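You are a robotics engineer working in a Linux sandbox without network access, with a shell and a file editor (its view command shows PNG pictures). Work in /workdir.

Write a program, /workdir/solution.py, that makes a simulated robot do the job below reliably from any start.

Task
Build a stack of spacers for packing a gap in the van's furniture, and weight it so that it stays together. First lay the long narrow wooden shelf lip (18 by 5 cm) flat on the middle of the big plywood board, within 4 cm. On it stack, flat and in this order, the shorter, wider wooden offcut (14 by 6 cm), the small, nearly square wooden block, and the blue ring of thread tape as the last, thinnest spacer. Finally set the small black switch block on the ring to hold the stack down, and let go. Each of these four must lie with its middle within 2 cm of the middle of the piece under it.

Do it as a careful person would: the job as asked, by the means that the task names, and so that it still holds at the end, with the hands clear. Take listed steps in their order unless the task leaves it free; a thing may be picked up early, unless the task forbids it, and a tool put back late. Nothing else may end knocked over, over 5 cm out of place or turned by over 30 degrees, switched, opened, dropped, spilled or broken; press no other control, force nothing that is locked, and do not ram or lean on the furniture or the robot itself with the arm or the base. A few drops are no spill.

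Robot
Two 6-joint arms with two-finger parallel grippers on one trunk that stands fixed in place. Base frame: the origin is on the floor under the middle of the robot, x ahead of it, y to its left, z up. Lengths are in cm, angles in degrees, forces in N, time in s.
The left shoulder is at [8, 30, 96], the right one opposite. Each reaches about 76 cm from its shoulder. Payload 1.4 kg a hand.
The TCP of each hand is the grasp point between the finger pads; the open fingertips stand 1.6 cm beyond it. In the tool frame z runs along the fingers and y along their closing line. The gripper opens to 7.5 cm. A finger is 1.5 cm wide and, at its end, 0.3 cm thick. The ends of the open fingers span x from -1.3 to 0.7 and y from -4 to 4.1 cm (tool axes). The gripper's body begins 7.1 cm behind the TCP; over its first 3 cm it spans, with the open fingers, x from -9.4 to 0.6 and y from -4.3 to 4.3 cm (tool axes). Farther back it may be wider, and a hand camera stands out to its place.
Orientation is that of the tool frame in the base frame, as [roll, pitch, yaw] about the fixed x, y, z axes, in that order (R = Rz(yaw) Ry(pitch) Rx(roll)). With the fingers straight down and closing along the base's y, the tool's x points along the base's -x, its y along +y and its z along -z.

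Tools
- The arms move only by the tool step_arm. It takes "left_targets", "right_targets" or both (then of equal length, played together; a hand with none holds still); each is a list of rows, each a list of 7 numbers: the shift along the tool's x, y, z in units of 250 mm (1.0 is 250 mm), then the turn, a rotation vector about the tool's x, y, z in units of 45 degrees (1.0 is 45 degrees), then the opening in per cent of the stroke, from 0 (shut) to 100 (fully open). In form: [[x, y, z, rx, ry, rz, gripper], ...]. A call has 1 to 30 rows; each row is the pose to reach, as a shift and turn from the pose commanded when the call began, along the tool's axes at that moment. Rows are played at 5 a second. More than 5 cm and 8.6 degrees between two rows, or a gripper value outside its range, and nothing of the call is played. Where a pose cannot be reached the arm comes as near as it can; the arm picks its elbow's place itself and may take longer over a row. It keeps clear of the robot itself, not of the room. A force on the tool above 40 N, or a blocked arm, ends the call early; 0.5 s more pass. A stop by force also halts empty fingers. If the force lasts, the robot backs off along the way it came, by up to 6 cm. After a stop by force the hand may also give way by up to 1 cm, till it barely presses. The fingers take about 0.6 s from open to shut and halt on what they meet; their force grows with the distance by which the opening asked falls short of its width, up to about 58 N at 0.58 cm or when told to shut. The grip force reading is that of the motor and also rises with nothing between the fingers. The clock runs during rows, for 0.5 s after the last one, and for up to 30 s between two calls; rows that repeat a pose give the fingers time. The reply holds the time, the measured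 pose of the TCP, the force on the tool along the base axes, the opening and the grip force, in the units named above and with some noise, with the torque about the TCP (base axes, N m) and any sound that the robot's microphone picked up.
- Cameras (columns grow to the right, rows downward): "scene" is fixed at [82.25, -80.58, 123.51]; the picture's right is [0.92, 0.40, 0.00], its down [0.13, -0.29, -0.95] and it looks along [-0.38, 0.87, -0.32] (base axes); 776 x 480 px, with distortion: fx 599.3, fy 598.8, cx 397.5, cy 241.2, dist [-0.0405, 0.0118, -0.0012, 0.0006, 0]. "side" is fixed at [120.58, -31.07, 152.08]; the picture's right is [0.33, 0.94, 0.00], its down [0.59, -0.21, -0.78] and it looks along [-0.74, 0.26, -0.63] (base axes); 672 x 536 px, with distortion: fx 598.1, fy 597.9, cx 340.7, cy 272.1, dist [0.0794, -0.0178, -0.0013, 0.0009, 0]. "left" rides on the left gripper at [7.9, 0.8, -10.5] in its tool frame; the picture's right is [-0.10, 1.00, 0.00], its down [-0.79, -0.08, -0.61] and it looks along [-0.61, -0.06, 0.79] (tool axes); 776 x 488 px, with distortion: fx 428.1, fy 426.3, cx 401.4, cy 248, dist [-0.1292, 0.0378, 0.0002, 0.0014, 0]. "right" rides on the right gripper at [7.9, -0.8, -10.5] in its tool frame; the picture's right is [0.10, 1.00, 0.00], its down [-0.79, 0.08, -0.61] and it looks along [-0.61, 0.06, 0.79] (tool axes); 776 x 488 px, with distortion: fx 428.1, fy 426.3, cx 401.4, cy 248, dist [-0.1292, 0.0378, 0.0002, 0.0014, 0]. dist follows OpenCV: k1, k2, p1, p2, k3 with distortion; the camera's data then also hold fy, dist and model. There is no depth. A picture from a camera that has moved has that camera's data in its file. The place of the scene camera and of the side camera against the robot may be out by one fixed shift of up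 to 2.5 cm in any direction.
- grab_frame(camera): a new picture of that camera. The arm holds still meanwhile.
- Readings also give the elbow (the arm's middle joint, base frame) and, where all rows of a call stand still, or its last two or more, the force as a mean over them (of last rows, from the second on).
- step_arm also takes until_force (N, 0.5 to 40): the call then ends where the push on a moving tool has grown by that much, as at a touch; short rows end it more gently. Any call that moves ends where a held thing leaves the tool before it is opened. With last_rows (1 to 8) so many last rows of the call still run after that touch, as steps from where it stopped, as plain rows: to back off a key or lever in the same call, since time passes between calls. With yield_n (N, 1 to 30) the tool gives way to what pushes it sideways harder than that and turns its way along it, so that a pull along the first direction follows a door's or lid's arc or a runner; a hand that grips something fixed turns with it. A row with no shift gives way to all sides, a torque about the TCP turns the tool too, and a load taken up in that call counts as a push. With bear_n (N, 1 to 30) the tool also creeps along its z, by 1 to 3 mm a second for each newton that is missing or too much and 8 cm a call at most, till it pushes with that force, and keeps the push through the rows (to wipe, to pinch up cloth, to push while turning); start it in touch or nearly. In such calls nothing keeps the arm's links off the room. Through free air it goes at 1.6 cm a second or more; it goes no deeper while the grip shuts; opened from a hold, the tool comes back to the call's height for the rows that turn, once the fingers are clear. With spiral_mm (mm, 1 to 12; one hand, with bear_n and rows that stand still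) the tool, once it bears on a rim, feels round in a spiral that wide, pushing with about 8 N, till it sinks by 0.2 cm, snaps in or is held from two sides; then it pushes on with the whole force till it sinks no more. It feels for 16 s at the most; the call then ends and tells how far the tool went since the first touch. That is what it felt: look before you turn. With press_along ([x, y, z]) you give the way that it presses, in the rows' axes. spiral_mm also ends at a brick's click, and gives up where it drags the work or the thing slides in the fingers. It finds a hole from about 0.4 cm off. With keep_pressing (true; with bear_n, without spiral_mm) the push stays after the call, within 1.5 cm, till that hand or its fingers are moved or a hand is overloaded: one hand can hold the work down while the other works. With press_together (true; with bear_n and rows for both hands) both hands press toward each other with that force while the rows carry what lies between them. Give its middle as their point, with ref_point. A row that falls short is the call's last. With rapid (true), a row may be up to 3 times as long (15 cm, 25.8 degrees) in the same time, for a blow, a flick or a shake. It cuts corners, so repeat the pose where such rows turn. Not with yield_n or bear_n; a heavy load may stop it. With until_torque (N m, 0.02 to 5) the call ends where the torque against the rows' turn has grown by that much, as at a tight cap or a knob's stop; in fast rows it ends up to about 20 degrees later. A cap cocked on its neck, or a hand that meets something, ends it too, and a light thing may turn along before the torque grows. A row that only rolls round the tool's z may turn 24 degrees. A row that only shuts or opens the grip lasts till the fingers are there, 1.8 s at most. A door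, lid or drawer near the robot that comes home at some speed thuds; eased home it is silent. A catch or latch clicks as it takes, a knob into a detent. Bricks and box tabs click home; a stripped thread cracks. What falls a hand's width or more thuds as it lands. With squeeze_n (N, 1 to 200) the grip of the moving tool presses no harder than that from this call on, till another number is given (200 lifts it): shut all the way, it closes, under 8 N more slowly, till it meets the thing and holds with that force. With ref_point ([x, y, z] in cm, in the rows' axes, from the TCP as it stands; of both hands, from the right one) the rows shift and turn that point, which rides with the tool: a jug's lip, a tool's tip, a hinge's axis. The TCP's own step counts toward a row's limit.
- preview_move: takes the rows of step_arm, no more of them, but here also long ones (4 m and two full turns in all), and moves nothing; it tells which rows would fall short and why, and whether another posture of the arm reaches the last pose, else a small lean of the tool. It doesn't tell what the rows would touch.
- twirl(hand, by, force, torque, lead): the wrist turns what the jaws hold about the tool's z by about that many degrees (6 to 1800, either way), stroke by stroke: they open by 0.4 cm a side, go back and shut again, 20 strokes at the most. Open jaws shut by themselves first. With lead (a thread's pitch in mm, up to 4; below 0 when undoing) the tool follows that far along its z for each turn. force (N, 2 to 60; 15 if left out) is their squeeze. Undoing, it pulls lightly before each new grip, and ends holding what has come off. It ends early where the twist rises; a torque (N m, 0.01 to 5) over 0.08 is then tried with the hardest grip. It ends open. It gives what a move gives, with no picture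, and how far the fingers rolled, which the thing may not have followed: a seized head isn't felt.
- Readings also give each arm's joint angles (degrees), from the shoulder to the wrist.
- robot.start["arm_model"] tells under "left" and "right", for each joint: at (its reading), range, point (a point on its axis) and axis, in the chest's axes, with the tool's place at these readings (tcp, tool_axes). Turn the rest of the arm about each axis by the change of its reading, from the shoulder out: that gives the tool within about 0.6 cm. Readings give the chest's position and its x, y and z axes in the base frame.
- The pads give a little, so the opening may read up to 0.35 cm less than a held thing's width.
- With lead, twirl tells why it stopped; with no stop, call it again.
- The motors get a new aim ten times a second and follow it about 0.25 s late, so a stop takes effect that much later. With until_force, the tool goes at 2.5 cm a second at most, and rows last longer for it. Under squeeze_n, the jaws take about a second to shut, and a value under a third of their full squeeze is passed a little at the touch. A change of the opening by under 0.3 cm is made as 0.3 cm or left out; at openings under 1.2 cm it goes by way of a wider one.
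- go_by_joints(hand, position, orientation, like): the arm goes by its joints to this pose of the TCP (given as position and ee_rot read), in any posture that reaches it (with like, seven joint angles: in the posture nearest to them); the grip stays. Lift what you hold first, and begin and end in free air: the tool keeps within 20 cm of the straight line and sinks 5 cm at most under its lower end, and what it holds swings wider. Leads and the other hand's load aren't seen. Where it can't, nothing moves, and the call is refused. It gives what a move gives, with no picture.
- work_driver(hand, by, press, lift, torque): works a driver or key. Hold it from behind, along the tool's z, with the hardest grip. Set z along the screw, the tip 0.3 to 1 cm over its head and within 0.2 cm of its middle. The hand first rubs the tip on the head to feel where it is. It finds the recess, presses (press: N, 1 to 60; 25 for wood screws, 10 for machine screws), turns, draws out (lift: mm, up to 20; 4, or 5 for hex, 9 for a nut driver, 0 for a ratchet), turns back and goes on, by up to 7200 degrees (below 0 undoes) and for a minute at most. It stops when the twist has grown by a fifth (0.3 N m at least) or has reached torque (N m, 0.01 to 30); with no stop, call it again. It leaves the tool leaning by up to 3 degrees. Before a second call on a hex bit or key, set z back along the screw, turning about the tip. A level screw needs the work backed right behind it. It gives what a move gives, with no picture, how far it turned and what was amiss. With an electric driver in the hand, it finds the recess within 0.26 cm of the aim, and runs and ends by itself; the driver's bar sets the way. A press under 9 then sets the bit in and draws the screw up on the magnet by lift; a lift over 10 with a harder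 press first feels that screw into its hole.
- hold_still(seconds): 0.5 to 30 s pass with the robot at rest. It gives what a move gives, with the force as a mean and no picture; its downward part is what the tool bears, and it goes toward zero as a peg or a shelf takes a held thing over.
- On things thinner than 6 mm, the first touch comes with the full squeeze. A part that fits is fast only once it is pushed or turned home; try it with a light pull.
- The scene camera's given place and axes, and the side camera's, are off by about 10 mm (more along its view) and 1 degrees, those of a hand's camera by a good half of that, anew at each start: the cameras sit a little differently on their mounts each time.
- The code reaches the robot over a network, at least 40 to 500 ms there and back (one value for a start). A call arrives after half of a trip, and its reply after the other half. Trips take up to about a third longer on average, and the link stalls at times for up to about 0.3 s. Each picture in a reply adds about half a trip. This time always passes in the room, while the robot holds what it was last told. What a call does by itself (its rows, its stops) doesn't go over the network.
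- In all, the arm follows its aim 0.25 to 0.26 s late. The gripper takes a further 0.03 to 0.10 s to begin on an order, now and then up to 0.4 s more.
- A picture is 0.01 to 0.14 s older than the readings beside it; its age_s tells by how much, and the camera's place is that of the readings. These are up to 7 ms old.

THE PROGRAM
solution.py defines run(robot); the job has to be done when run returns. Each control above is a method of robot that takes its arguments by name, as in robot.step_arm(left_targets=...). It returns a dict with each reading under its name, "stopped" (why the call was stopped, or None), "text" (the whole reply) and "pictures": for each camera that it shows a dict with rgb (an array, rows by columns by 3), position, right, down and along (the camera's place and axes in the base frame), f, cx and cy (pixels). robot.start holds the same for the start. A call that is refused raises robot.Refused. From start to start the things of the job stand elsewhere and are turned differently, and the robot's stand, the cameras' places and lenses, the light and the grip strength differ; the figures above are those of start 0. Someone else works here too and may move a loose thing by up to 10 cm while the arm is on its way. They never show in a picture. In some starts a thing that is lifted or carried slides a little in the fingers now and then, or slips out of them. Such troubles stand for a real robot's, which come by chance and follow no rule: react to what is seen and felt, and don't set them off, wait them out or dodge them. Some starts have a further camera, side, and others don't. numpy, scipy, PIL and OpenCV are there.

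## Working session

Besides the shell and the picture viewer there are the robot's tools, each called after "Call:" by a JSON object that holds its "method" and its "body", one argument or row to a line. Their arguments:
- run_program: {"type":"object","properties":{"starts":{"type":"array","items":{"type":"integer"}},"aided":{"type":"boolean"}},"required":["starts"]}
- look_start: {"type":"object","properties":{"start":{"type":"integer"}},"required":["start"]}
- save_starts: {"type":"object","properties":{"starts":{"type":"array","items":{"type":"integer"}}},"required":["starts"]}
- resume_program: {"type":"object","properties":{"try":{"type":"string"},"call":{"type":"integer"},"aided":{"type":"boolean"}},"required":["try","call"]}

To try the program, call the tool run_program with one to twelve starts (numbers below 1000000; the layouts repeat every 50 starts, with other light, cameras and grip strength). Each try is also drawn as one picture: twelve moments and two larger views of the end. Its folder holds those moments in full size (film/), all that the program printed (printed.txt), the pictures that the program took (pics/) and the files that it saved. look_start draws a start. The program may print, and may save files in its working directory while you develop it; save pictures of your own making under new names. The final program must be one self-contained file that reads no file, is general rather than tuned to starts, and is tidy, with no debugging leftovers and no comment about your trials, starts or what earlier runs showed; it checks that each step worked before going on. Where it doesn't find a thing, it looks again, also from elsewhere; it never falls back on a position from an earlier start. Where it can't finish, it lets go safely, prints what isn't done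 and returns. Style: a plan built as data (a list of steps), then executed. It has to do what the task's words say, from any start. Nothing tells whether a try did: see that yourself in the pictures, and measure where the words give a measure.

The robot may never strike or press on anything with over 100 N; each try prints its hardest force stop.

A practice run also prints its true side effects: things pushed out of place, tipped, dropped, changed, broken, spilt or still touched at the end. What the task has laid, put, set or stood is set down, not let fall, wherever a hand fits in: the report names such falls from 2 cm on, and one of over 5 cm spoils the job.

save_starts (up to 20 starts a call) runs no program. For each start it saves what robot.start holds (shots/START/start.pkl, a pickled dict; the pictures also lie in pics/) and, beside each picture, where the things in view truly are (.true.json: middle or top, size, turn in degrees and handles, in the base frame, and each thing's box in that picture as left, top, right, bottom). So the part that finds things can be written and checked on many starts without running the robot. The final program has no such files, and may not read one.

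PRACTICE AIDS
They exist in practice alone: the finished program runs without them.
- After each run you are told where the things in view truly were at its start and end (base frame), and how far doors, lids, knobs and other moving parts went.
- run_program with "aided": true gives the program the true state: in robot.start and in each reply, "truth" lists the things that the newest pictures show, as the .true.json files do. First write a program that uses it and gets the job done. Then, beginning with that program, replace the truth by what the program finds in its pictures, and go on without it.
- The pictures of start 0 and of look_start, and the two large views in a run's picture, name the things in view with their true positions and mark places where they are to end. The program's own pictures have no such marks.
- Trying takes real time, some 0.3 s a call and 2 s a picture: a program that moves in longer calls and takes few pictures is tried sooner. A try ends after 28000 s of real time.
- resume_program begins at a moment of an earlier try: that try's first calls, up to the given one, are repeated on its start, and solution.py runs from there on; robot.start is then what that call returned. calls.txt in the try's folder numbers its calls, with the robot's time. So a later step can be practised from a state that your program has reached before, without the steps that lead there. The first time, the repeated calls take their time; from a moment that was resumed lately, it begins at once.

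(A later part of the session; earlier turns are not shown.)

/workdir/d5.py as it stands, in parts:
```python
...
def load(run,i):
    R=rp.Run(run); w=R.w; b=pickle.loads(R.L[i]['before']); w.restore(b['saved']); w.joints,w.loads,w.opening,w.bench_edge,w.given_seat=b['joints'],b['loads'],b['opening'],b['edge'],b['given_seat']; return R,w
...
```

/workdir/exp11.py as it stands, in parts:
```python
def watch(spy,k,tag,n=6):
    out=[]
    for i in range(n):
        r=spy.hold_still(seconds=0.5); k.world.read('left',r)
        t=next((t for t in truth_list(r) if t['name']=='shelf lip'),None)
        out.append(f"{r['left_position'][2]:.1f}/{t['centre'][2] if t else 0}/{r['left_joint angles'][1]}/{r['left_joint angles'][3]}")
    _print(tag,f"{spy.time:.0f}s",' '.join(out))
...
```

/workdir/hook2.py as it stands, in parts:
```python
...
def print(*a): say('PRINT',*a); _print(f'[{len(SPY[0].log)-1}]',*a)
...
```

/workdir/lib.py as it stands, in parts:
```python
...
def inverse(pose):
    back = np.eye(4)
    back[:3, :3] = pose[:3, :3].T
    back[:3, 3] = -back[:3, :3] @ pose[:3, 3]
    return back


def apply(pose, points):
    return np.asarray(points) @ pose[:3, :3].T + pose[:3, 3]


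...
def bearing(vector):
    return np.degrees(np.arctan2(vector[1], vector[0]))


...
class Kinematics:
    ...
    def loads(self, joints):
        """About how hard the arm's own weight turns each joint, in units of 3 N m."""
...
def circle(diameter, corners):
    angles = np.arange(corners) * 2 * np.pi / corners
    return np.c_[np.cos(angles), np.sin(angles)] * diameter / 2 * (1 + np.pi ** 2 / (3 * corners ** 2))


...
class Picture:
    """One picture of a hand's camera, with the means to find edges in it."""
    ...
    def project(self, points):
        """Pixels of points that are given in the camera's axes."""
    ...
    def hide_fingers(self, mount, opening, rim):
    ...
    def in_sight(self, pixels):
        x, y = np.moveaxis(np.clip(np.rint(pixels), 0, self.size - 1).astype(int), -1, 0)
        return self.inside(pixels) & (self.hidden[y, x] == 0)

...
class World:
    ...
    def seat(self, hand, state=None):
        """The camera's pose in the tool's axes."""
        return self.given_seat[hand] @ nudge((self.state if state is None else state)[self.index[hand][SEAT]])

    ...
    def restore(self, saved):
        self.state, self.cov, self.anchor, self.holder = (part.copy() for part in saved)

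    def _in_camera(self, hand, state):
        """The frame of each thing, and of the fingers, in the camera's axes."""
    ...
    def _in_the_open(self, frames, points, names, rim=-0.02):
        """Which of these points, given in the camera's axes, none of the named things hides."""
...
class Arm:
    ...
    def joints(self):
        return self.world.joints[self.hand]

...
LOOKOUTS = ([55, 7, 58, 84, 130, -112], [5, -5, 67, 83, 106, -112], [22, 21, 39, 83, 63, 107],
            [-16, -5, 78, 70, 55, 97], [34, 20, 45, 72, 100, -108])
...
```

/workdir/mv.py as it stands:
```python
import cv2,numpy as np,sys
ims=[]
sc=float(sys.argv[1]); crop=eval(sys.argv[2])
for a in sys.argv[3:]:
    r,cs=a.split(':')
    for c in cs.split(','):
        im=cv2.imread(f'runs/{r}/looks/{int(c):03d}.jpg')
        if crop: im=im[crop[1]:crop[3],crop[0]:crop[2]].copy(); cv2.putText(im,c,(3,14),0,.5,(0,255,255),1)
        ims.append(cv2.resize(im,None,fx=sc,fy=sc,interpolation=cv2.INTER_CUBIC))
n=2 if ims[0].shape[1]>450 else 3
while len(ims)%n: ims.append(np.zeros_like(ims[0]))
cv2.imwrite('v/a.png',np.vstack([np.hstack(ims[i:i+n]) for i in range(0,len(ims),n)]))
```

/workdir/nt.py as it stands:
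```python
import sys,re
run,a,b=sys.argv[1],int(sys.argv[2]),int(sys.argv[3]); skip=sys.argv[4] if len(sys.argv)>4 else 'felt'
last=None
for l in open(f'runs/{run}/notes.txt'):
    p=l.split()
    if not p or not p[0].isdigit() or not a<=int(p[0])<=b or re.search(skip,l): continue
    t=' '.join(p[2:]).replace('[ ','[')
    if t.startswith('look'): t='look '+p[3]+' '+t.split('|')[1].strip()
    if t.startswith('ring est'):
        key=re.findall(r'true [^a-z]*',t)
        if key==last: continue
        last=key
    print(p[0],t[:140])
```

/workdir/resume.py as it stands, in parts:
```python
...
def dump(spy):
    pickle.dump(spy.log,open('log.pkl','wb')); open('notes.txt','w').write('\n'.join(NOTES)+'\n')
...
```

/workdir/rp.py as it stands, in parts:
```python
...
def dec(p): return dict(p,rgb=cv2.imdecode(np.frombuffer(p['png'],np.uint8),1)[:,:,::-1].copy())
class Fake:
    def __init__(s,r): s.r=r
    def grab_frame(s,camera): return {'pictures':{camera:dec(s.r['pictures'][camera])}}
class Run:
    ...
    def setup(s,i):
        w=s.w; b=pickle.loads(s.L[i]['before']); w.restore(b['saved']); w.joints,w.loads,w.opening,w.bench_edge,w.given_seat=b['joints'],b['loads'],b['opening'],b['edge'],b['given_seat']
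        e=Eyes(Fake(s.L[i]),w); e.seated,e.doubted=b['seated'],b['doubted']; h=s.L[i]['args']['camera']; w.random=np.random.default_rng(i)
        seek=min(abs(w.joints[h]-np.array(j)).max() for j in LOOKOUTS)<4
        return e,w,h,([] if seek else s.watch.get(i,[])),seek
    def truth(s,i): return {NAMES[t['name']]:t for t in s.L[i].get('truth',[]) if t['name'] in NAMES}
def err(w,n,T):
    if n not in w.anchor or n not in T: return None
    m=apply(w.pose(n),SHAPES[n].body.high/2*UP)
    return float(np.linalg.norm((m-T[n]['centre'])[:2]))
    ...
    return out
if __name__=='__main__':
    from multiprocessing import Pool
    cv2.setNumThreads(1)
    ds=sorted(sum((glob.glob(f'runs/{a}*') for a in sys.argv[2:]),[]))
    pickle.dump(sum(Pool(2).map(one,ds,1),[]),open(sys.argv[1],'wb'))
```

Call:
{"method": "run_program", "body": {
  "starts": [56,58,60,61,63,65,67,76,78,81,84,86],
  "aided": true
}}

```text
start 56: the program ran to its end; ended at 531 s after 248 calls; force stops 0; side effects: none; picture: runs/028_start56/film.png
truly, at the start (base frame, cm): shelf lip middle [65.2, 40.3, 90.9], turned 69.0 degrees; plywood offcut middle [65.7, 3.2, 90.9], turned 42.0 degrees; bamboo offcut middle [61.5, -27.9, 90.9], turned 180.0 degrees; mounting block middle [53.0, -7.0, 90.9], turned 90.0 degrees; thread tape middle [53.0, 5.0, 90.8], turned 90.0 degrees; switch block middle [53.0, 17.0, 91.5], turned 90.0 degrees; first pronged nut middle [53.0, -7.0, 92.5], slid to 0.0 (shut 0.0, open 0.8); pliers drawer middle [68.8, -52.8, 76.5], slid to 0.0 (shut 0.0, open 36.8); relays drawer middle [68.5, -4.3, 74.8], slid to 0.0 (shut 0.0, open 36.8); wire connector middle [77.0, -7.0, 90.8], turned -60.0 degrees; wire connector middle [80.0, -11.0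, 90.8], turned -100.0 degrees
truly, at the end (base frame, cm): shelf lip middle [64.1, 3.4, 92.7], turned -12.0 degrees; plywood offcut middle [65.8, 3.2, 90.9], turned 42.0 degrees; bamboo offcut middle [63.5, 3.4, 94.6], turned -137.0 degrees; mounting block middle [63.2, 3.3, 96.5], turned 53.0 degrees; thread tape middle [63.5, 3.8, 99.2], turned 95.0 degrees; switch block middle [63.0, 2.6, 101.5], turned 64.0 degrees; first pronged nut middle [63.2, 3.3, 98.1], slid to 0.0 (shut 0.0, open 0.8); strip fuse middle [77.0, 42.0, 90.6], turned -93.0 degrees
truly, parts that move: first pronged nut slides from 0 (shut) to 8 (open) mm: 0 at the start, 0 to 0 on the way, 0 at the end; pliers drawer slides from 0 (shut) to 368 (open) mm: 0 at the start, 0 to 0 on the way, 0 at the end; relays drawer slides from 0 (shut) to 368 (open) mm: 0 at the start, 0 to 0 on the way, 0 at the end
[104] Trouble: the right arm was stopped: stopped in row 13 (right hand): the held thing left the tool; the commanded pose is now the measured one
[105] Trouble: the offcut has slipped out of the fingers

start 58: the program ran to its end; ended at 367 s after 186 calls; force stops 0; side effects: none; picture: runs/028_start58/film.png
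truly, at the start (base frame, cm): shelf lip middle [53.4, 23.4, 90.9], turned 47.0 degrees; plywood offcut middle [65.7, -6.8, 90.9], turned 42.0 degrees; bamboo offcut middle [54.9, -31.5, 90.9], turned 180.0 degrees; mounting block middle [53.0, -17.0, 90.9], turned 90.0 degrees; thread tape middle [53.0, -5.0, 90.8], turned 90.0 degrees; switch block middle [53.0, 7.0, 91.5], turned 90.0 degrees; first pronged nut middle [53.0, -17.0, 92.5], slid to 0.0 (shut 0.0, open 0.8); relays drawer middle [68.5, -14.3, 74.8], slid to 0.0 (shut 0.0, open 36.8); strip fuse middle [77.0, 32.0, 90.6], turned -93.0 degrees; wire connector middle [77.0, -17.0, 90.8], turned -60.0 degrees; wire connector middle [80.0, -21.0, 90.8], turned -100.0 degrees; strip fuse middle [81.0, 32.0, 90.6], turned -93.0 degrees; main bench second door middle [51.9, 34.2, 48.4], turned to 0.0 degrees (shut 0.0, open 105.0); test probe middle [81.5, 19.5, 90.5], turned 180.0 degrees
truly, at the end (base frame, cm): shelf lip middle [64.0, -6.2, 92.7], turned 35.0 degrees; plywood offcut middle [65.7, -6.8, 90.9], turned 42.0 degrees; bamboo offcut middle [63.6, -5.9, 94.6], turned -133.0 degrees; mounting block middle [63.3, -5.9, 96.5], turned 124.0 degrees; thread tape middle [63.7, -5.1, 99.2], turned 86.0 degrees; switch block middle [63.6, -6.2, 101.5], turned 112.0 degrees; first pronged nut middle [63.3, -5.9, 98.1], slid to 0.0 (shut 0.0, open 0.8); strip fuse middle [77.0, 32.0, 90.6], turned -93.0 degrees
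truly, parts that move: first pronged nut slides from 0 (shut) to 8 (open) mm: 0 at the start, 0 to 0 on the way, 0 at the end; relays drawer slides from 0 (shut) to 368 (open) mm: 0 at the start, 0 to 0 on the way, 0 at the end; main bench second door turns from 0 (shut) to 105 (open) degrees: 0 at the start, 0 to 0 on the way, 0 at the end; pliers drawer slides from 0 (shut) to 368 (open) mm: 0 at the start, 0 to 0 on the way, 0 at the end; boxes drawer slides from 0 (shut) to 368 (open) mm: 0 at the start, 0 to 0 on the way, 0 at the end
[19] Trouble: the shelf lip is no longer where it was

start 60: the program ran to its end; ended at 329 s after 164 calls; force stops 0; side effects: none; picture: runs/028_start60/film.png
truly, at the start (base frame, cm): shelf lip middle [64.4, 32.1, 90.9], turned -41.0 degrees; plywood offcut middle [65.7, 3.2, 90.9], turned 42.0 degrees; bamboo offcut middle [63.4, -21.4, 90.9], turned 180.0 degrees; mounting block middle [53.0, -7.0, 90.9], turned 90.0 degrees; thread tape middle [53.0, 5.0, 90.8], turned 90.0 degrees; switch block middle [53.0, 17.0, 91.5], turned 90.0 degrees; first pronged nut middle [53.0, -7.0, 92.5], slid to 0.0 (shut 0.0, open 0.8); pliers drawer middle [68.8, -52.8, 76.5], slid to 0.0 (shut 0.0, open 36.8); strip fuse middle [77.0, 42.0, 90.6], turned -93.0 degrees; insulating tape middle [77.0, 14.0, 90.9], turned -90.0 degrees; relays drawer middle [68.5, -4.3, 74.8], slid to 0.0 (shut 0.0, open 36.8); test probe middle [81.5, 29.5, 90.5], turned 180.0 degrees; strip fuse middle [81.0, 42.0, 90.6], turned -93.0 degrees; test probe middle [81.5, 22.5, 90.5], turned -180.0 degrees; wire connector middle [77.0, -7.0, 90.8], turned -60.0 degrees; main bench second door middle [51.9, 44.2, 48.4], turned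 to 0.0 degrees (shut 0.0, open 105.0)
truly, at the end (base frame, cm): shelf lip middle [64.4, 3.3, 92.7], turned -25.0 degrees; plywood offcut middle [65.7, 3.2, 90.9], turned 42.0 degrees; bamboo offcut middle [63.9, 3.4, 94.6], turned -139.0 degrees; mounting block middle [63.7, 3.2, 96.5], turned 65.0 degrees; thread tape middle [64.1, 3.6, 99.2], turned 96.0 degrees; switch block middle [63.4, 2.6, 101.5], turned 64.0 degrees; first pronged nut middle [63.7, 3.2, 98.1], slid to 0.0 (shut 0.0, open 0.8); strip fuse middle [77.0, 42.0, 90.6], turned -93.0 degrees
truly, parts that move: first pronged nut slides from 0 (shut) to 8 (open) mm: 0 at the start, 0 to 0 on the way, 0 at the end; pliers drawer slides from 0 (shut) to 368 (open) mm: 0 at the start, 0 to 0 on the way, 0 at the end; relays drawer slides from 0 (shut) to 368 (open) mm: 0 at the start, 0 to 0 on the way, 0 at the end; main bench second door turns from 0 (shut) to 105 (open) degrees: 0 at the start, 0 to 0 on the way, 0 at the end

start 61: the program ran to its end; ended at 491 s after 221 calls; force stops 0; side effects: none; picture: runs/028_start61/film.png
truly, at the start (base frame, cm): shelf lip middle [56.9, 29.8, 90.9], turned -86.0 degrees; plywood offcut middle [60.7, -1.8, 90.9], turned 42.0 degrees; bamboo offcut middle [55.9, -36.0, 90.9], turned 180.0 degrees; mounting block middle [48.0, -12.0, 90.9], turned 90.0 degrees; thread tape middle [48.0, 0.0, 90.8], turned 90.0 degrees; switch block middle [48.0, 12.0, 91.5], turned 90.0 degrees; first pronged nut middle [48.0, -12.0, 92.5], slid to 0.0 (shut 0.0, open 0.8); relays drawer middle [63.5, -9.3, 74.8], slid to 0.0 (shut 0.0, open 36.8); strip fuse middle [72.0, 37.0, 90.6], turned -93.0 degrees; main bench second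 door middle [46.9, 39.2, 48.4], turned to 0.0 degrees (shut 0.0, open 105.0)
truly, at the end (base frame, cm): shelf lip middle [59.4, -1.3, 92.7], turned -55.0 degrees; plywood offcut middle [60.7, -1.8, 90.9], turned 42.0 degrees; bamboo offcut middle [59.2, -1.3, 94.6], turned -140.0 degrees; mounting block middle [59.3, -1.3, 96.5], turned 29.0 degrees; thread tape middle [59.5, -0.6, 99.2], turned 84.0 degrees; switch block middle [59.5, -2.1, 101.5], turned 59.0 degrees; strip fuse middle [72.0, 37.0, 90.6], turned -93.0 degrees; first pronged nut middle [59.3, -1.3, 98.1], slid to 0.0 (shut 0.0, open 0.8); strip fuse middle [76.0, 37.0, 90.6], turned -93.0 degrees; wire connector middle [72.0, -12.0, 90.8], turned -60.0 degrees; test probe middle [76.5, 24.5, 90.5], turned 180.0 degrees
truly, parts that move: first pronged nut slides from 0 (shut) to 8 (open) mm: 0 at the start, 0 to 0 on the way, 0 at the end; relays drawer slides from 0 (shut) to 368 (open) mm: 0 at the start, 0 to 0 on the way, 0 at the end; main bench second door turns from 0 (shut) to 105 (open) degrees: 0 at the start, 0 to 0 on the way, 0 at the end; pliers drawer slides from 0 (shut) to 368 (open) mm: 0 at the start, 0 to 0 on the way, 0 at the end

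start 63: the program ran to its end; ended at 383 s after 198 calls; force stops 0; side effects: none; picture: runs/028_start63/film.png
truly, at the start (base frame, cm): shelf lip middle [57.8, 31.2, 90.9], turned -107.0 degrees; plywood offcut middle [60.7, -1.8, 90.9], turned 42.0 degrees; bamboo offcut middle [55.4, -24.4, 90.9], turned 180.0 degrees; mounting block middle [48.0, -12.0, 90.9], turned 90.0 degrees; thread tape middle [48.0, 0.0, 90.8], turned 90.0 degrees; switch block middle [48.0, 12.0, 91.5], turned 90.0 degrees; first pronged nut middle [48.0, -12.0, 92.5], slid to 0.0 (shut 0.0, open 0.8); relays drawer middle [63.5, -9.3, 74.8], slid to 0.0 (shut 0.0, open 36.8); strip fuse middle [72.0, 37.0, 90.6], turned -93.0 degrees; main bench second door middle [46.9, 39.2, 48.4], turned to 0.0 degrees (shut 0.0, open 105.0)
truly, at the end (base frame, cm): shelf lip middle [59.7, -1.6, 92.7], turned 161.0 degrees; plywood offcut middle [60.7, -1.8, 90.9], turned 42.0 degrees; bamboo offcut middle [59.6, -1.4, 94.6], turned -140.0 degrees; mounting block middle [59.6, -1.4, 96.5], turned 28.0 degrees; thread tape middle [59.8, -0.6, 99.2], turned 84.0 degrees; switch block middle [59.6, -2.0, 101.5], turned 59.0 degrees; strip fuse middle [72.0, 37.0, 90.6], turned -93.0 degrees; strip fuse middle [76.0, 37.0, 90.6], turned -93.0 degrees; first pronged nut middle [59.6, -1.4, 98.1], slid to 0.0 (shut 0.0, open 0.8); test probe middle [76.5, 24.5, 90.5], turned 180.0 degrees; wire connector middle [72.0, -12.0, 90.8], turned -60.0 degrees; pliers drawer middle [63.8, -57.8, 76.5], slid to 0.0 (shut 0.0, open 36.8)
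truly, parts that move: first pronged nut slides from 0 (shut) to 8 (open) mm: 0 at the start, 0 to 0 on the way, 0 at the end; relays drawer slides from 0 (shut) to 368 (open) mm: 0 at the start, 0 to 0 on the way, 0 at the end; main bench second door turns from 0 (shut) to 105 (open) degrees: 0 at the start, 0 to 0 on the way, 0 at the end; pliers drawer slides from 0 (shut) to 368 (open) mm: 0 at the start, 0 to 0 on the way, 0 at the end

start 65: the program ran to its end; ended at 362 s after 196 calls; force stops 0; side effects: none; picture: runs/028_start65/film.png
truly, at the start (base frame, cm): shelf lip middle [54.3, 34.9, 90.9], turned -68.0 degrees; plywood offcut middle [55.7, -1.8, 90.9], turned 42.0 degrees; bamboo offcut middle [53.7, -29.2, 90.9], turned 180.0 degrees; mounting block middle [43.0, -12.0, 90.9], turned 90.0 degrees; thread tape middle [43.0, 0.0, 90.8], turned 90.0 degrees; switch block middle [43.0, 12.0, 91.5], turned 90.0 degrees; first pronged nut middle [43.0, -12.0, 92.5], slid to 0.0 (shut 0.0, open 0.8); battery lead middle [66.5, 65.1, 90.9], turned -90.0 degrees; relays drawer middle [58.5, -9.3, 74.8], slid to 0.0 (shut 0.0, open 36.8); strip fuse middle [67.0, 37.0, 90.6], turned -93.0 degrees; battery lead middle [70.5, 65.1, 90.9], turned -90.0 degrees; wire connector middle [67.0, -12.0, 90.8], turned -60.0 degrees; pliers drawer middle [58.8, -57.8, 76.5], slid to 0.0 (shut 0.0, open 36.8); strip fuse middle [71.0, 37.0, 90.6], turned -93.0 degrees; wire connector middle [70.0, -16.0, 90.8], turned -100.0 degrees; battery lead middle [74.5, 65.1, 90.9], turned -90.0 degrees
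truly, at the end (base frame, cm): shelf lip middle [56.1, -1.4, 92.7], turned -57.0 degrees; plywood offcut middle [55.7, -1.8, 90.9], turned 42.0 degrees; bamboo offcut middle [56.3, -1.2, 94.6], turned -162.0 degrees; mounting block middle [56.4, -1.2, 96.5], turned 18.0 degrees; thread tape middle [56.5, -0.6, 99.2], turned 95.0 degrees; switch block middle [56.6, -1.9, 101.5], turned 58.0 degrees; strip fuse middle [67.0, 37.0, 90.6], turned -93.0 degrees; strip fuse middle [71.0, 37.0, 90.6], turned -93.0 degrees; first pronged nut middle [56.4, -1.2, 98.1], slid to 0.0 (shut 0.0, open 0.8); test probe middle [71.5, 24.5, 90.5], turned 180.0 degrees; cable lug middle [75.0, 34.9, 90.7], turned -75.0 degrees; wire connector middle [67.0, -12.0, 90.8], turned -60.0 degrees; wire connector middle [70.0, -16.0, 90.8], turned -100.0 degrees; puck light middle [68.0, -60.0, 90.8], turned -90.0 degrees; pliers drawer middle [58.8, -57.8, 76.5], slid to 0.0 (shut 0.0, open 36.8); test probe middle [71.5, 17.5, 90.5], turned -180.0 degrees
truly, parts that move: first pronged nut slides from 0 (shut) to 8 (open) mm: 0 at the start, 0 to 0 on the way, 0 at the end; relays drawer slides from 0 (shut) to 368 (open) mm: 0 at the start, 0 to 0 on the way, 0 at the end; pliers drawer slides from 0 (shut) to 368 (open) mm: 0 at the start, 0 to 0 on the way, 0 at the end

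start 67: the program ran to its end; ended at 401 s after 191 calls; force stops 0; side effects: none; picture: runs/028_start67/film.png
truly, at the start (base frame, cm): shelf lip middle [56.4, 32.7, 90.9], turned -85.0 degrees; plywood offcut middle [60.7, -1.8, 90.9], turned 42.0 degrees; bamboo offcut middle [51.0, -26.1, 90.9], turned 180.0 degrees; mounting block middle [48.0, -12.0, 90.9], turned 90.0 degrees; thread tape middle [48.0, 0.0, 90.8], turned 90.0 degrees; switch block middle [48.0, 12.0, 91.5], turned 90.0 degrees; first pronged nut middle [48.0, -12.0, 92.5], slid to 0.0 (shut 0.0, open 0.8); relays drawer middle [63.5, -9.3, 74.8], slid to 0.0 (shut 0.0, open 36.8); strip fuse middle [72.0, 37.0, 90.6], turned -93.0 degrees; main bench second door middle [46.9, 39.2, 48.4], turned to 0.0 degrees (shut 0.0, open 105.0)
truly, at the end (base frame, cm): shelf lip middle [59.6, -1.3, 92.7], turned -66.0 degrees; plywood offcut middle [60.7, -1.8, 90.9], turned 42.0 degrees; bamboo offcut middle [59.6, -1.3, 94.6], turned -140.0 degrees; mounting block middle [59.5, -1.0, 96.5], turned 29.0 degrees; thread tape middle [59.9, -0.2, 99.2], turned 82.0 degrees; switch block middle [59.9, -1.4, 101.5], turned 119.0 degrees; strip fuse middle [72.0, 37.0, 90.6], turned -93.0 degrees; strip fuse middle [76.0, 37.0, 90.6], turned -93.0 degrees; first pronged nut middle [59.5, -1.0, 98.1], slid to 0.0 (shut 0.0, open 0.8); wire connector middle [72.0, -12.0, 90.8], turned -60.0 degrees; test probe middle [76.5, 24.5, 90.5], turned 180.0 degrees; pliers drawer middle [63.8, -57.8, 76.5], slid to 0.0 (shut 0.0, open 36.8)
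truly, parts that move: first pronged nut slides from 0 (shut) to 8 (open) mm: 0 at the start, 0 to 0 on the way, 0 at the end; relays drawer slides from 0 (shut) to 368 (open) mm: 0 at the start, 0 to 0 on the way, 0 at the end; main bench second door turns from 0 (shut) to 105 (open) degrees: 0 at the start, 0 to 0 on the way, 0 at the end; pliers drawer slides from 0 (shut) to 368 (open) mm: 0 at the start, 0 to 0 on the way, 0 at the end

start 76: the program ran to its end; ended at 362 s after 217 calls; force stops 0; side effects: none; picture: runs/028_start76/film.png
truly, at the start (base frame, cm): shelf lip middle [64.9, 32.1, 90.9], turned 126.0 degrees; plywood offcut middle [65.7, 3.2, 90.9], turned 42.0 degrees; bamboo offcut middle [60.8, -25.4, 90.9], turned 180.0 degrees; mounting block middle [53.0, -7.0, 90.9], turned 90.0 degrees; thread tape middle [53.0, 5.0, 90.8], turned 90.0 degrees; switch block middle [53.0, 17.0, 91.5], turned 90.0 degrees; first pronged nut middle [53.0, -7.0, 92.5], slid to 0.0 (shut 0.0, open 0.8); pliers drawer middle [68.8, -52.8, 76.5], slid to 0.0 (shut 0.0, open 36.8); strip fuse middle [77.0, 42.0, 90.6], turned -93.0 degrees; insulating tape middle [77.0, 14.0, 90.9], turned -90.0 degrees; relays drawer middle [68.5, -4.3, 74.8], slid to 0.0 (shut 0.0, open 36.8); test probe middle [81.5, 29.5, 90.5], turned 180.0 degrees; strip fuse middle [81.0, 42.0, 90.6], turned -93.0 degrees; test probe middle [81.5, 22.5, 90.5], turned -180.0 degrees; wire connector middle [77.0, -7.0, 90.8], turned -60.0 degrees; wire connector middle [80.0, -11.0, 90.8], turned -100.0 degrees
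truly, at the end (base frame, cm): shelf lip middle [64.5, 3.2, 92.7], turned 144.0 degrees; plywood offcut middle [65.7, 3.2, 90.9], turned 42.0 degrees; bamboo offcut middle [64.0, 3.3, 94.6], turned -138.0 degrees; mounting block middle [63.5, 3.2, 96.5], turned 121.0 degrees; thread tape middle [63.7, 3.8, 99.2], turned 87.0 degrees; switch block middle [63.5, 2.4, 101.5], turned 60.0 degrees; first pronged nut middle [63.5, 3.2, 98.1], slid to 0.0 (shut 0.0, open 0.8); strip fuse middle [77.0, 42.0, 90.6], turned -93.0 degrees
truly, parts that move: first pronged nut slides from 0 (shut) to 8 (open) mm: 0 at the start, 0 to 0 on the way, 0 at the end; pliers drawer slides from 0 (shut) to 368 (open) mm: 0 at the start, 0 to 0 on the way, 0 at the end; relays drawer slides from 0 (shut) to 368 (open) mm: 0 at the start, 0 to 0 on the way, 0 at the end
[144] Trouble: the tape ring is no longer where it was

start 78: the program ran to its end; ended at 404 s after 195 calls; force stops 0; side effects: none; picture: runs/028_start78/film.png
truly, at the start (base frame, cm): shelf lip middle [61.0, 31.8, 90.9], turned -92.0 degrees; plywood offcut middle [60.7, -1.8, 90.9], turned 42.0 degrees; bamboo offcut middle [52.4, -28.9, 90.9], turned 180.0 degrees; mounting block middle [48.0, -12.0, 90.9], turned 90.0 degrees; thread tape middle [48.0, 0.0, 90.8], turned 90.0 degrees; switch block middle [48.0, 12.0, 91.5], turned 90.0 degrees; first pronged nut middle [48.0, -12.0, 92.5], slid to 0.0 (shut 0.0, open 0.8); relays drawer middle [63.5, -9.3, 74.8], slid to 0.0 (shut 0.0, open 36.8); strip fuse middle [72.0, 37.0, 90.6], turned -93.0 degrees; main bench second door middle [46.9, 39.2, 48.4], turned to 0.0 degrees (shut 0.0, open 105.0); pliers drawer middle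 [63.8, -57.8, 76.5], slid to 0.0 (shut 0.0, open 36.8)
truly, at the end (base frame, cm): shelf lip middle [59.6, -1.5, 92.7], turned 161.0 degrees; plywood offcut middle [60.7, -1.8, 90.9], turned 42.0 degrees; bamboo offcut middle [59.0, -1.4, 94.6], turned -140.0 degrees; mounting block middle [59.2, -1.1, 96.5], turned 29.0 degrees; thread tape middle [59.4, -0.5, 99.2], turned 94.0 degrees; switch block middle [59.0, -1.6, 101.5], turned 59.0 degrees; strip fuse middle [72.0, 37.0, 90.6], turned -93.0 degrees; strip fuse middle [76.0, 37.0, 90.6], turned -93.0 degrees; first pronged nut middle [59.2, -1.1, 98.1], slid to 0.0 (shut 0.0, open 0.8); test probe middle [76.5, 24.5, 90.5], turned 180.0 degrees; wire connector middle [72.0, -12.0, 90.8], turned -60.0 degrees; pliers drawer middle [63.8, -57.8, 76.5], slid to 0.0 (shut 0.0, open 36.8)
truly, parts that move: first pronged nut slides from 0 (shut) to 8 (open) mm: 0 at the start, 0 to 0 on the way, 0 at the end; relays drawer slides from 0 (shut) to 368 (open) mm: 0 at the start, 0 to 0 on the way, 0 at the end; main bench second door turns from 0 (shut) to 105 (open) degrees: 0 at the start, 0 to 0 on the way, 0 at the end; pliers drawer slides from 0 (shut) to 368 (open) mm: 0 at the start, 0 to 0 on the way, 0 at the end; boxes drawer slides from 0 (shut) to 368 (open) mm: 0 at the start, 0 to 0 on the way, 0 at the end

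start 81: the program ran to its end; ended at 370 s after 181 calls; force stops 0; side effects: none; picture: runs/028_start81/film.png
truly, at the start (base frame, cm): shelf lip middle [56.8, 36.9, 90.9], turned -62.0 degrees; plywood offcut middle [60.7, -1.8, 90.9], turned 42.0 degrees; bamboo offcut middle [54.4, -33.6, 90.9], turned 180.0 degrees; mounting block middle [48.0, -12.0, 90.9], turned 90.0 degrees; thread tape middle [48.0, 0.0, 90.8], turned 90.0 degrees; switch block middle [48.0, 12.0, 91.5], turned 90.0 degrees; first pronged nut middle [48.0, -12.0, 92.5], slid to 0.0 (shut 0.0, open 0.8); relays drawer middle [63.5, -9.3, 74.8], slid to 0.0 (shut 0.0, open 36.8); strip fuse middle [72.0, 37.0, 90.6], turned -93.0 degrees; main bench second door middle [46.9, 39.2, 48.4], turned to 0.0 degrees (shut 0.0, open 105.0); pliers drawer middle [63.8, -57.8, 76.5], slid to 0.0 (shut 0.0, open 36.8)
truly, at the end (base frame, cm): shelf lip middle [59.4, -1.7, 92.7], turned -55.0 degrees; plywood offcut middle [60.8, -1.8, 90.9], turned 42.0 degrees; bamboo offcut middle [59.6, -1.7, 94.6], turned -140.0 degrees; mounting block middle [46.9, -14.4, 90.9], turned 99.0 degrees; thread tape middle [48.0, 0.0, 90.8], turned 90.0 degrees; switch block middle [48.0, 12.0, 91.5], turned 90.0 degrees; first pronged nut middle [46.9, -14.4, 92.5], slid to 0.0 (shut 0.0, open 0.8); strip fuse middle [72.0, 37.0, 90.6], turned -93.0 degrees; strip fuse middle [76.0, 37.0, 90.6], turned -93.0 degrees; test probe middle [76.5, 24.5, 90.5], turned 180.0 degrees; pliers drawer middle [63.8, -57.8, 76.5], slid to 0.0 (shut 0.0, open 36.8); wire connector middle [72.0, -12.0, 90.8], turned -60.0 degrees
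truly, parts that move: first pronged nut slides from 0 (shut) to 8 (open) mm: 0 at the start, 0 to 0 on the way, 0 at the end; relays drawer slides from 0 (shut) to 368 (open) mm: 0 at the start, 0 to 0 on the way, 0 at the end; main bench second door turns from 0 (shut) to 105 (open) degrees: 0 at the start, 0 to 0 on the way, 0 at the end; pliers drawer slides from 0 (shut) to 368 (open) mm: 0 at the start, 0 to 0 on the way, 0 at the end
[126] Trouble: the right arm was stopped: stopped in row 7 (right hand): the held thing left the tool; the commanded pose is now the measured one
[127] Trouble: the small block has slipped out of the fingers
[136] Trouble: the small block is no longer where it was
[142] Trouble: the small block is no longer where it was
[148] Trouble: the small block is no longer where it was
[172] Trouble: the fingers missed the small block
[179] Trouble: the small block is no longer where it was
[181] Not done: the small block on the offcut
[181] Not done: the tape ring on the small block
[181] Not done: the switch block on the tape ring

start 84: the program ran to its end; ended at 412 s after 206 calls; force stops 0; side effects: none; picture: runs/028_start84/film.png
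truly, at the start (base frame, cm): shelf lip middle [53.1, 30.0, 90.9], turned 39.0 degrees; plywood offcut middle [55.7, -1.8, 90.9], turned 42.0 degrees; bamboo offcut middle [44.8, -26.7, 90.9], turned 180.0 degrees; mounting block middle [43.0, -12.0, 90.9], turned 90.0 degrees; thread tape middle [43.0, 0.0, 90.8], turned 90.0 degrees; switch block middle [43.0, 12.0, 91.5], turned 90.0 degrees; first pronged nut middle [43.0, -12.0, 92.5], slid to 0.0 (shut 0.0, open 0.8); strip fuse middle [67.0, 37.0, 90.6], turned -93.0 degrees; relays drawer middle [58.5, -9.3, 74.8], slid to 0.0 (shut 0.0, open 36.8); wire connector middle [67.0, -12.0, 90.8], turned -60.0 degrees; strip fuse middle [71.0, 37.0, 90.6], turned -93.0 degrees; pliers drawer middle [58.8, -57.8, 76.5], slid to 0.0 (shut 0.0, open 36.8); insulating tape middle [67.0, 9.0, 90.9], turned -90.0 degrees; wire connector middle [70.0, -16.0, 90.8], turned -100.0 degrees; test probe middle [71.5, 24.5, 90.5], turned 180.0 degrees; main bench second door middle [41.9, 39.2, 48.4], turned to 0.0 degrees (shut 0.0, open 105.0)
truly, at the end (base frame, cm): shelf lip middle [56.2, -1.6, 92.7], turned -44.0 degrees; plywood offcut middle [55.7, -1.8, 90.9], turned 42.0 degrees; bamboo offcut middle [56.2, -1.5, 94.6], turned -163.0 degrees; mounting block middle [56.3, -1.4, 96.5], turned 30.0 degrees; thread tape middle [56.7, -0.5, 99.2], turned 81.0 degrees; switch block middle [56.3, -2.0, 101.5], turned 58.0 degrees; strip fuse middle [67.0, 37.0, 90.6], turned -93.0 degrees; strip fuse middle [71.0, 37.0, 90.6], turned -93.0 degrees; first pronged nut middle [56.3, -1.4, 98.1], slid to 0.0 (shut 0.0, open 0.8); test probe middle [71.5, 24.5, 90.5], turned 180.0 degrees; wire connector middle [67.0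, -12.0, 90.8], turned -60.0 degrees; wire connector middle [70.0, -16.0, 90.8], turned -100.0 degrees; cable lug middle [75.0, 34.9, 90.7], turned -75.0 degrees; puck light middle [68.0, -60.0, 90.8], turned -90.0 degrees; pliers drawer middle [58.8, -57.8, 76.5], slid to 0.0 (shut 0.0, open 36.8); test probe middle [71.5, 17.5, 90.5], turned -180.0 degrees
truly, parts that move: first pronged nut slides from 0 (shut) to 8 (open) mm: 0 at the start, 0 to 0 on the way, 0 at the end; relays drawer slides from 0 (shut) to 368 (open) mm: 0 at the start, 0 to 0 on the way, 0 at the end; pliers drawer slides from 0 (shut) to 368 (open) mm: 0 at the start, 0 to 0 on the way, 0 at the end; main bench second door turns from 0 (shut) to 105 (open) degrees: 0 at the start, 0 to 0 on the way, 0 at the end
[164] Trouble: the switch block is no longer where it was
[174] Trouble: the switch block has been moved

start 86: the program ran to its end; ended at 441 s after 220 calls; force stops 0; side effects: none; picture: runs/028_start86/film.png
truly, at the start (base frame, cm): shelf lip middle [54.6, 32.8, 90.9], turned -2.0 degrees; plywood offcut middle [65.7, 3.2, 90.9], turned 42.0 degrees; bamboo offcut middle [56.6, -28.1, 90.9], turned 180.0 degrees; mounting block middle [53.0, -7.0, 90.9], turned 90.0 degrees; thread tape middle [53.0, 5.0, 90.8], turned 90.0 degrees; switch block middle [53.0, 17.0, 91.5], turned 90.0 degrees; first pronged nut middle [53.0, -7.0, 92.5], slid to 0.0 (shut 0.0, open 0.8); pliers drawer middle [68.8, -52.8, 76.5], slid to 0.0 (shut 0.0, open 36.8); relays drawer middle [68.5, -4.3, 74.8], slid to 0.0 (shut 0.0, open 36.8); wire connector middle [77.0, -7.0, 90.8], turned -60.0 degrees; wire connector middle [80.0, -11.0, 90.8], turned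 -100.0 degrees
truly, at the end (base frame, cm): shelf lip middle [63.9, 3.2, 92.7], turned -25.0 degrees; plywood offcut middle [65.7, 3.2, 90.9], turned 42.0 degrees; bamboo offcut middle [63.0, 3.3, 94.6], turned -138.0 degrees; mounting block middle [62.3, 3.3, 96.5], turned 64.0 degrees; thread tape middle [62.8, 3.7, 99.2], turned 97.0 degrees; switch block middle [62.4, 2.6, 101.5], turned 64.0 degrees; first pronged nut middle [62.3, 3.3, 98.1], slid to 0.0 (shut 0.0, open 0.8); strip fuse middle [77.0, 42.0, 90.6], turned -93.0 degrees
truly, parts that move: first pronged nut slides from 0 (shut) to 8 (open) mm: 0 at the start, 0 to 0 on the way, 0 at the end; pliers drawer slides from 0 (shut) to 368 (open) mm: 0 at the start, 0 to 0 on the way, 0 at the end; relays drawer slides from 0 (shut) to 368 (open) mm: 0 at the start, 0 to 0 on the way, 0 at the end
[55] Trouble: the offcut is no longer where it was
[79] Trouble: the right arm was stopped: stopped in row 6 (right hand): the held thing left the tool; the commanded pose is now the measured one
[80] Trouble: the offcut has slipped out of the fingers
```

```bash
cd /workdir; python3 nt.py 028_start81 112 182 felt | cut -c1-170; python3 mv.py 0.5 None 028_start81:$(grep ' look ' runs/028_start81/notes.txt | awk '$1>127{printf "%s,",$1}' | sed 's/,$//')
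```

```text
114 look r blo=32/35 N32/35
114 lineup 7.5 [0.23 -0.44 -0.08] 1.1
117 look r blo=43/47 N43/47
117 lineup 3.2 [0.21 0.3 0.22] 1.1
120 look r blo=43/47 N43/47
120 lineup 0 [-0.06 0.17 -0.03] 0.5
122 gripped block 5.92 of 5.97
124 STOPPED stopped in row 7 (right hand): the held thing left the tool; the commanded pose is now the measured one
126 PRINT Trouble: the right arm was stopped: stopped in row 7 (right hand): the held thing left the tool; the commanded pose is now the measure
127 PRINT Trouble: the small block has slipped out of the fingers
133 look l 
133 GRIP block left at [55.94 3.5 93.65] yaw 125 hd -55 tilt 49 short 2.6 edge 42.3
136 look l blo=14/29 N21/27 DOUBT ['block']
136 PRINT Trouble: the small block is no longer where it was
139 look l blo=16/19 N16/19 T15/19
139 GRIP block left at [55.95 3.51 93.65] yaw 125 hd -55 tilt 49 short 2.6 edge 42.3
142 look l blo=14/28 N19/26 DOUBT ['block']
142 PRINT Trouble: the small block is no longer where it was
145 look l blo=15/18 N16/18 T16/18
145 GRIP block left at [55.96 3.51 93.65] yaw 125 hd -55 tilt 58 short 2.8 edge 42.2
148 look l blo=13/27 N13/25 DOUBT ['block']
148 PRINT Trouble: the small block is no longer where it was
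151 look l blo=15/18 N15/18 T16/20 DOUBT ['block']
157 look r blo=4/13 N9/15 T13/15
157 GRIP block left at [56.12 2.78 93.52] yaw 126 hd -52 tilt 47 short 1.6 edge 42.0
163 look l blo=15/27 N24/31
163 lineup 7.5 [0.28 1.29 0.84] 9.2
166 look l blo=24/35 N13/29
166 lineup 3.2 [-0.03 0.12 0.01] 0.2
169 look l blo=21/37 N15/31
169 lineup 0 [0.06 0.08 0.03] 0.1
171 gripped block 0.01 of 5.97
172 PRINT Trouble: the fingers missed the small block
176 look l blo=9/18 N17/19 T13/18
176 GRIP block left at [55.87 3.71 93.78] yaw 128 hd -50 tilt 46 short 1.6 edge 42.0
179 look l blo=13/30 N14/28 DOUBT ['block']
179 PRINT Trouble: the small block is no longer where it was
181 PRINT Not done: the small block on the offcut
181 PRINT Not done: the tape ring on the small block
181 PRINT Not done: the switch block on the tape ring
181 END board [60.78 -1.73 89.98] lean 0.1
181 END offcut [59.66 -1.6 93.68] lean 0.0
181 END ring [48.04 0.13 89.99] lean 0.0
181 END switch [48.04 12.12 89.99] lean 0.0
181 END lip [59.49 -1.59 91.78] lean 0.1
181 END block [55.87 3.71 93.78] lean 4.1
```

View /workdir/v/a.png

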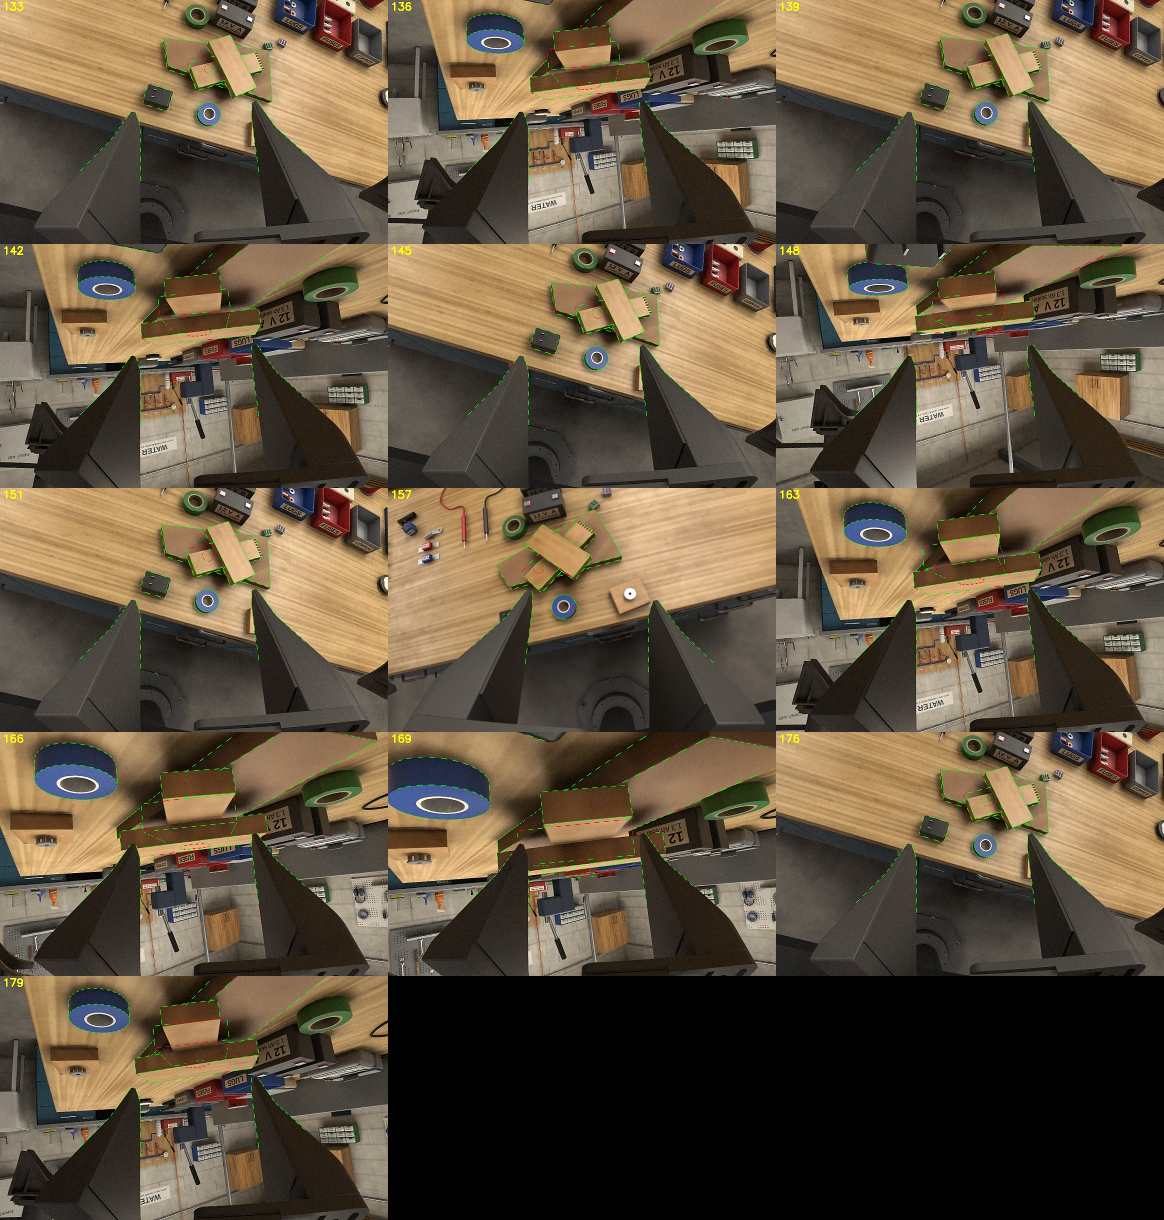

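```bash
cd /workdir; cat > nut.py <<'E'
import rp,sys,glob,pickle,lib
from rp import *
PTS=np.array([[*p,z] for p in circle(1.5,8) for z in (2.8,)]+[[*p,2.3] for p in circle(0.5,4)])
def one(d):
    R=Run(d); out=[]
    for i,r in enumerate(R.L[:-1]):
        if r['call']!='grab_frame': continue
        w=R.w; b=pickle.loads(R.L[i+1]['before']); w.restore(b['saved']); w.joints,w.loads,w.opening,w.given_seat=b['joints'],b['loads'],b['opening'],b['given_seat']
        T=R.truth(i); h=r['args']['camera']
        if 'block' not in w.anchor or 'block' not in T or 'block' in b['doubted']: continue
        fr=w._in_camera(h,w.state); p=apply(fr['block'],PTS)
        if p[:,2].min()<3: continue
        seek=min(abs(w.joints[h]-np.array(j)).max() for j in LOOKOUTS)<4
        if not seek and 'block' not in R.watch.get(i,[]) and w.holder['block']!=h: continue
        pic=Picture(dec(r['pictures'][h])); pic.hide_fingers(w.seat(h),w.opening[h],6)
        px=pic.project(p); ok=pic.in_sight(px)&w._in_the_open(fr,p,set(w.anchor)-{'block'})
        if ok.sum()<6: continue
        x,y=np.rint(px[ok]).astype(int).T; bl=(pic.log[y,x]-pic.bench_colour)@[-1,0,1]
        out.append(dict(tag=d[6:].replace('_start','.')+f':{i}',seek=seek,err=err(w,'block',T),bl=bl,el=bearing([np.linalg.norm(inverse(fr['block'])[:2,3]),inverse(fr['block'])[2,3]-2.8])))
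    return out
if __name__=='__main__':
    from multiprocessing import Pool
    cv2.setNumThreads(1)
    ds=sorted(sum((glob.glob(f'runs/{a}*') for a in sys.argv[1:]),[]))
    O=sum(Pool(2).map(one,ds,1),[]); pickle.dump(O,open('nut.pkl','wb'))
    for t in (.15,.22,.3):
      for seek in (1,0):
        for pos in (1,0):
            v=[(o['bl']>t).mean() for o in O if o['seek']==seek and (o['err']<2)==pos]
            if v: print(t,'seek',seek,'pos',pos,len(v),np.percentile(v,[0,1,5,25,50,100]).round(2))
E
OMP_NUM_THREADS=1 timeout 570 python3 nut.py 025 027 028
```

```text
0.15 seek 1 pos 1 60 [1. 1. 1. 1. 1. 1.]
0.15 seek 1 pos 0 5 [0. 0. 0. 0. 0. 0.]
0.15 seek 0 pos 1 335 [0.   0.17 0.31 0.67 0.75 1.  ]
0.15 seek 0 pos 0 3 [0.  0.  0.  0.  0.  0.5]
0.22 seek 1 pos 1 60 [1. 1. 1. 1. 1. 1.]
0.22 seek 1 pos 0 5 [0. 0. 0. 0. 0. 0.]
0.22 seek 0 pos 1 335 [0.   0.   0.08 0.58 0.67 1.  ]
0.22 seek 0 pos 0 3 [0.   0.   0.   0.   0.   0.42]
0.3 seek 1 pos 1 60 [1. 1. 1. 1. 1. 1.]
0.3 seek 1 pos 0 5 [0. 0. 0. 0. 0. 0.]
0.3 seek 0 pos 1 335 [0.   0.   0.   0.17 0.58 0.92]
0.3 seek 0 pos 0 3 [0. 0. 0. 0. 0. 0.]
```

```bash
cd /workdir; python3 - <<'E'
import pickle,numpy as np
O=pickle.load(open('r2.pkl','rb'))
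for n in ('board','lip','offcut','block','ring','switch'):
    v=[o['fits'][n][3]/o['fits'][n][1] for o in O if o['seek'] and n in o['fits'] and o['fits'][n][1]>max(4,.65*o['fits'][n][0]) and o['post'][n] is not None and o['post'][n]<2.5 and n not in o['d']]
    print(n,len(v),np.percentile(v,[0,5,25,50]).round(2))
O=pickle.load(open('nut.pkl','rb'))
print(np.percentile([o['el'] for o in O if o['seek']],[0,50,100]).round(),np.percentile([o['el'] for o in O if not o['seek']],[0,50,95,100]).round())
for lo,hi in ((0,15),(15,25),(25,35),(35,90)): print(lo,np.percentile([(o['bl']>.22).mean() for o in O if lo<o['el']<=hi and o['err']<2] or [9],[0,5,50]).round(2))
E
```

```text
board 95 [0.64 0.72 0.81 0.84]
lip 83 [0.53 0.7  0.82 0.9 ]
offcut 77 [0.5  0.67 0.78 0.92]
block 43 [0.52 0.59 0.84 0.97]
ring 89 [0.72 0.78 0.82 0.89]
switch 62 [0.6  0.62 0.72 0.73]
[48. 65. 80.] [-12.   7.  20.  28.]
0 [0.   0.23 0.67]
15 [0.12 0.33 0.67]
25 [0.92 0.92 0.92]
35 [1. 1. 1.]
```

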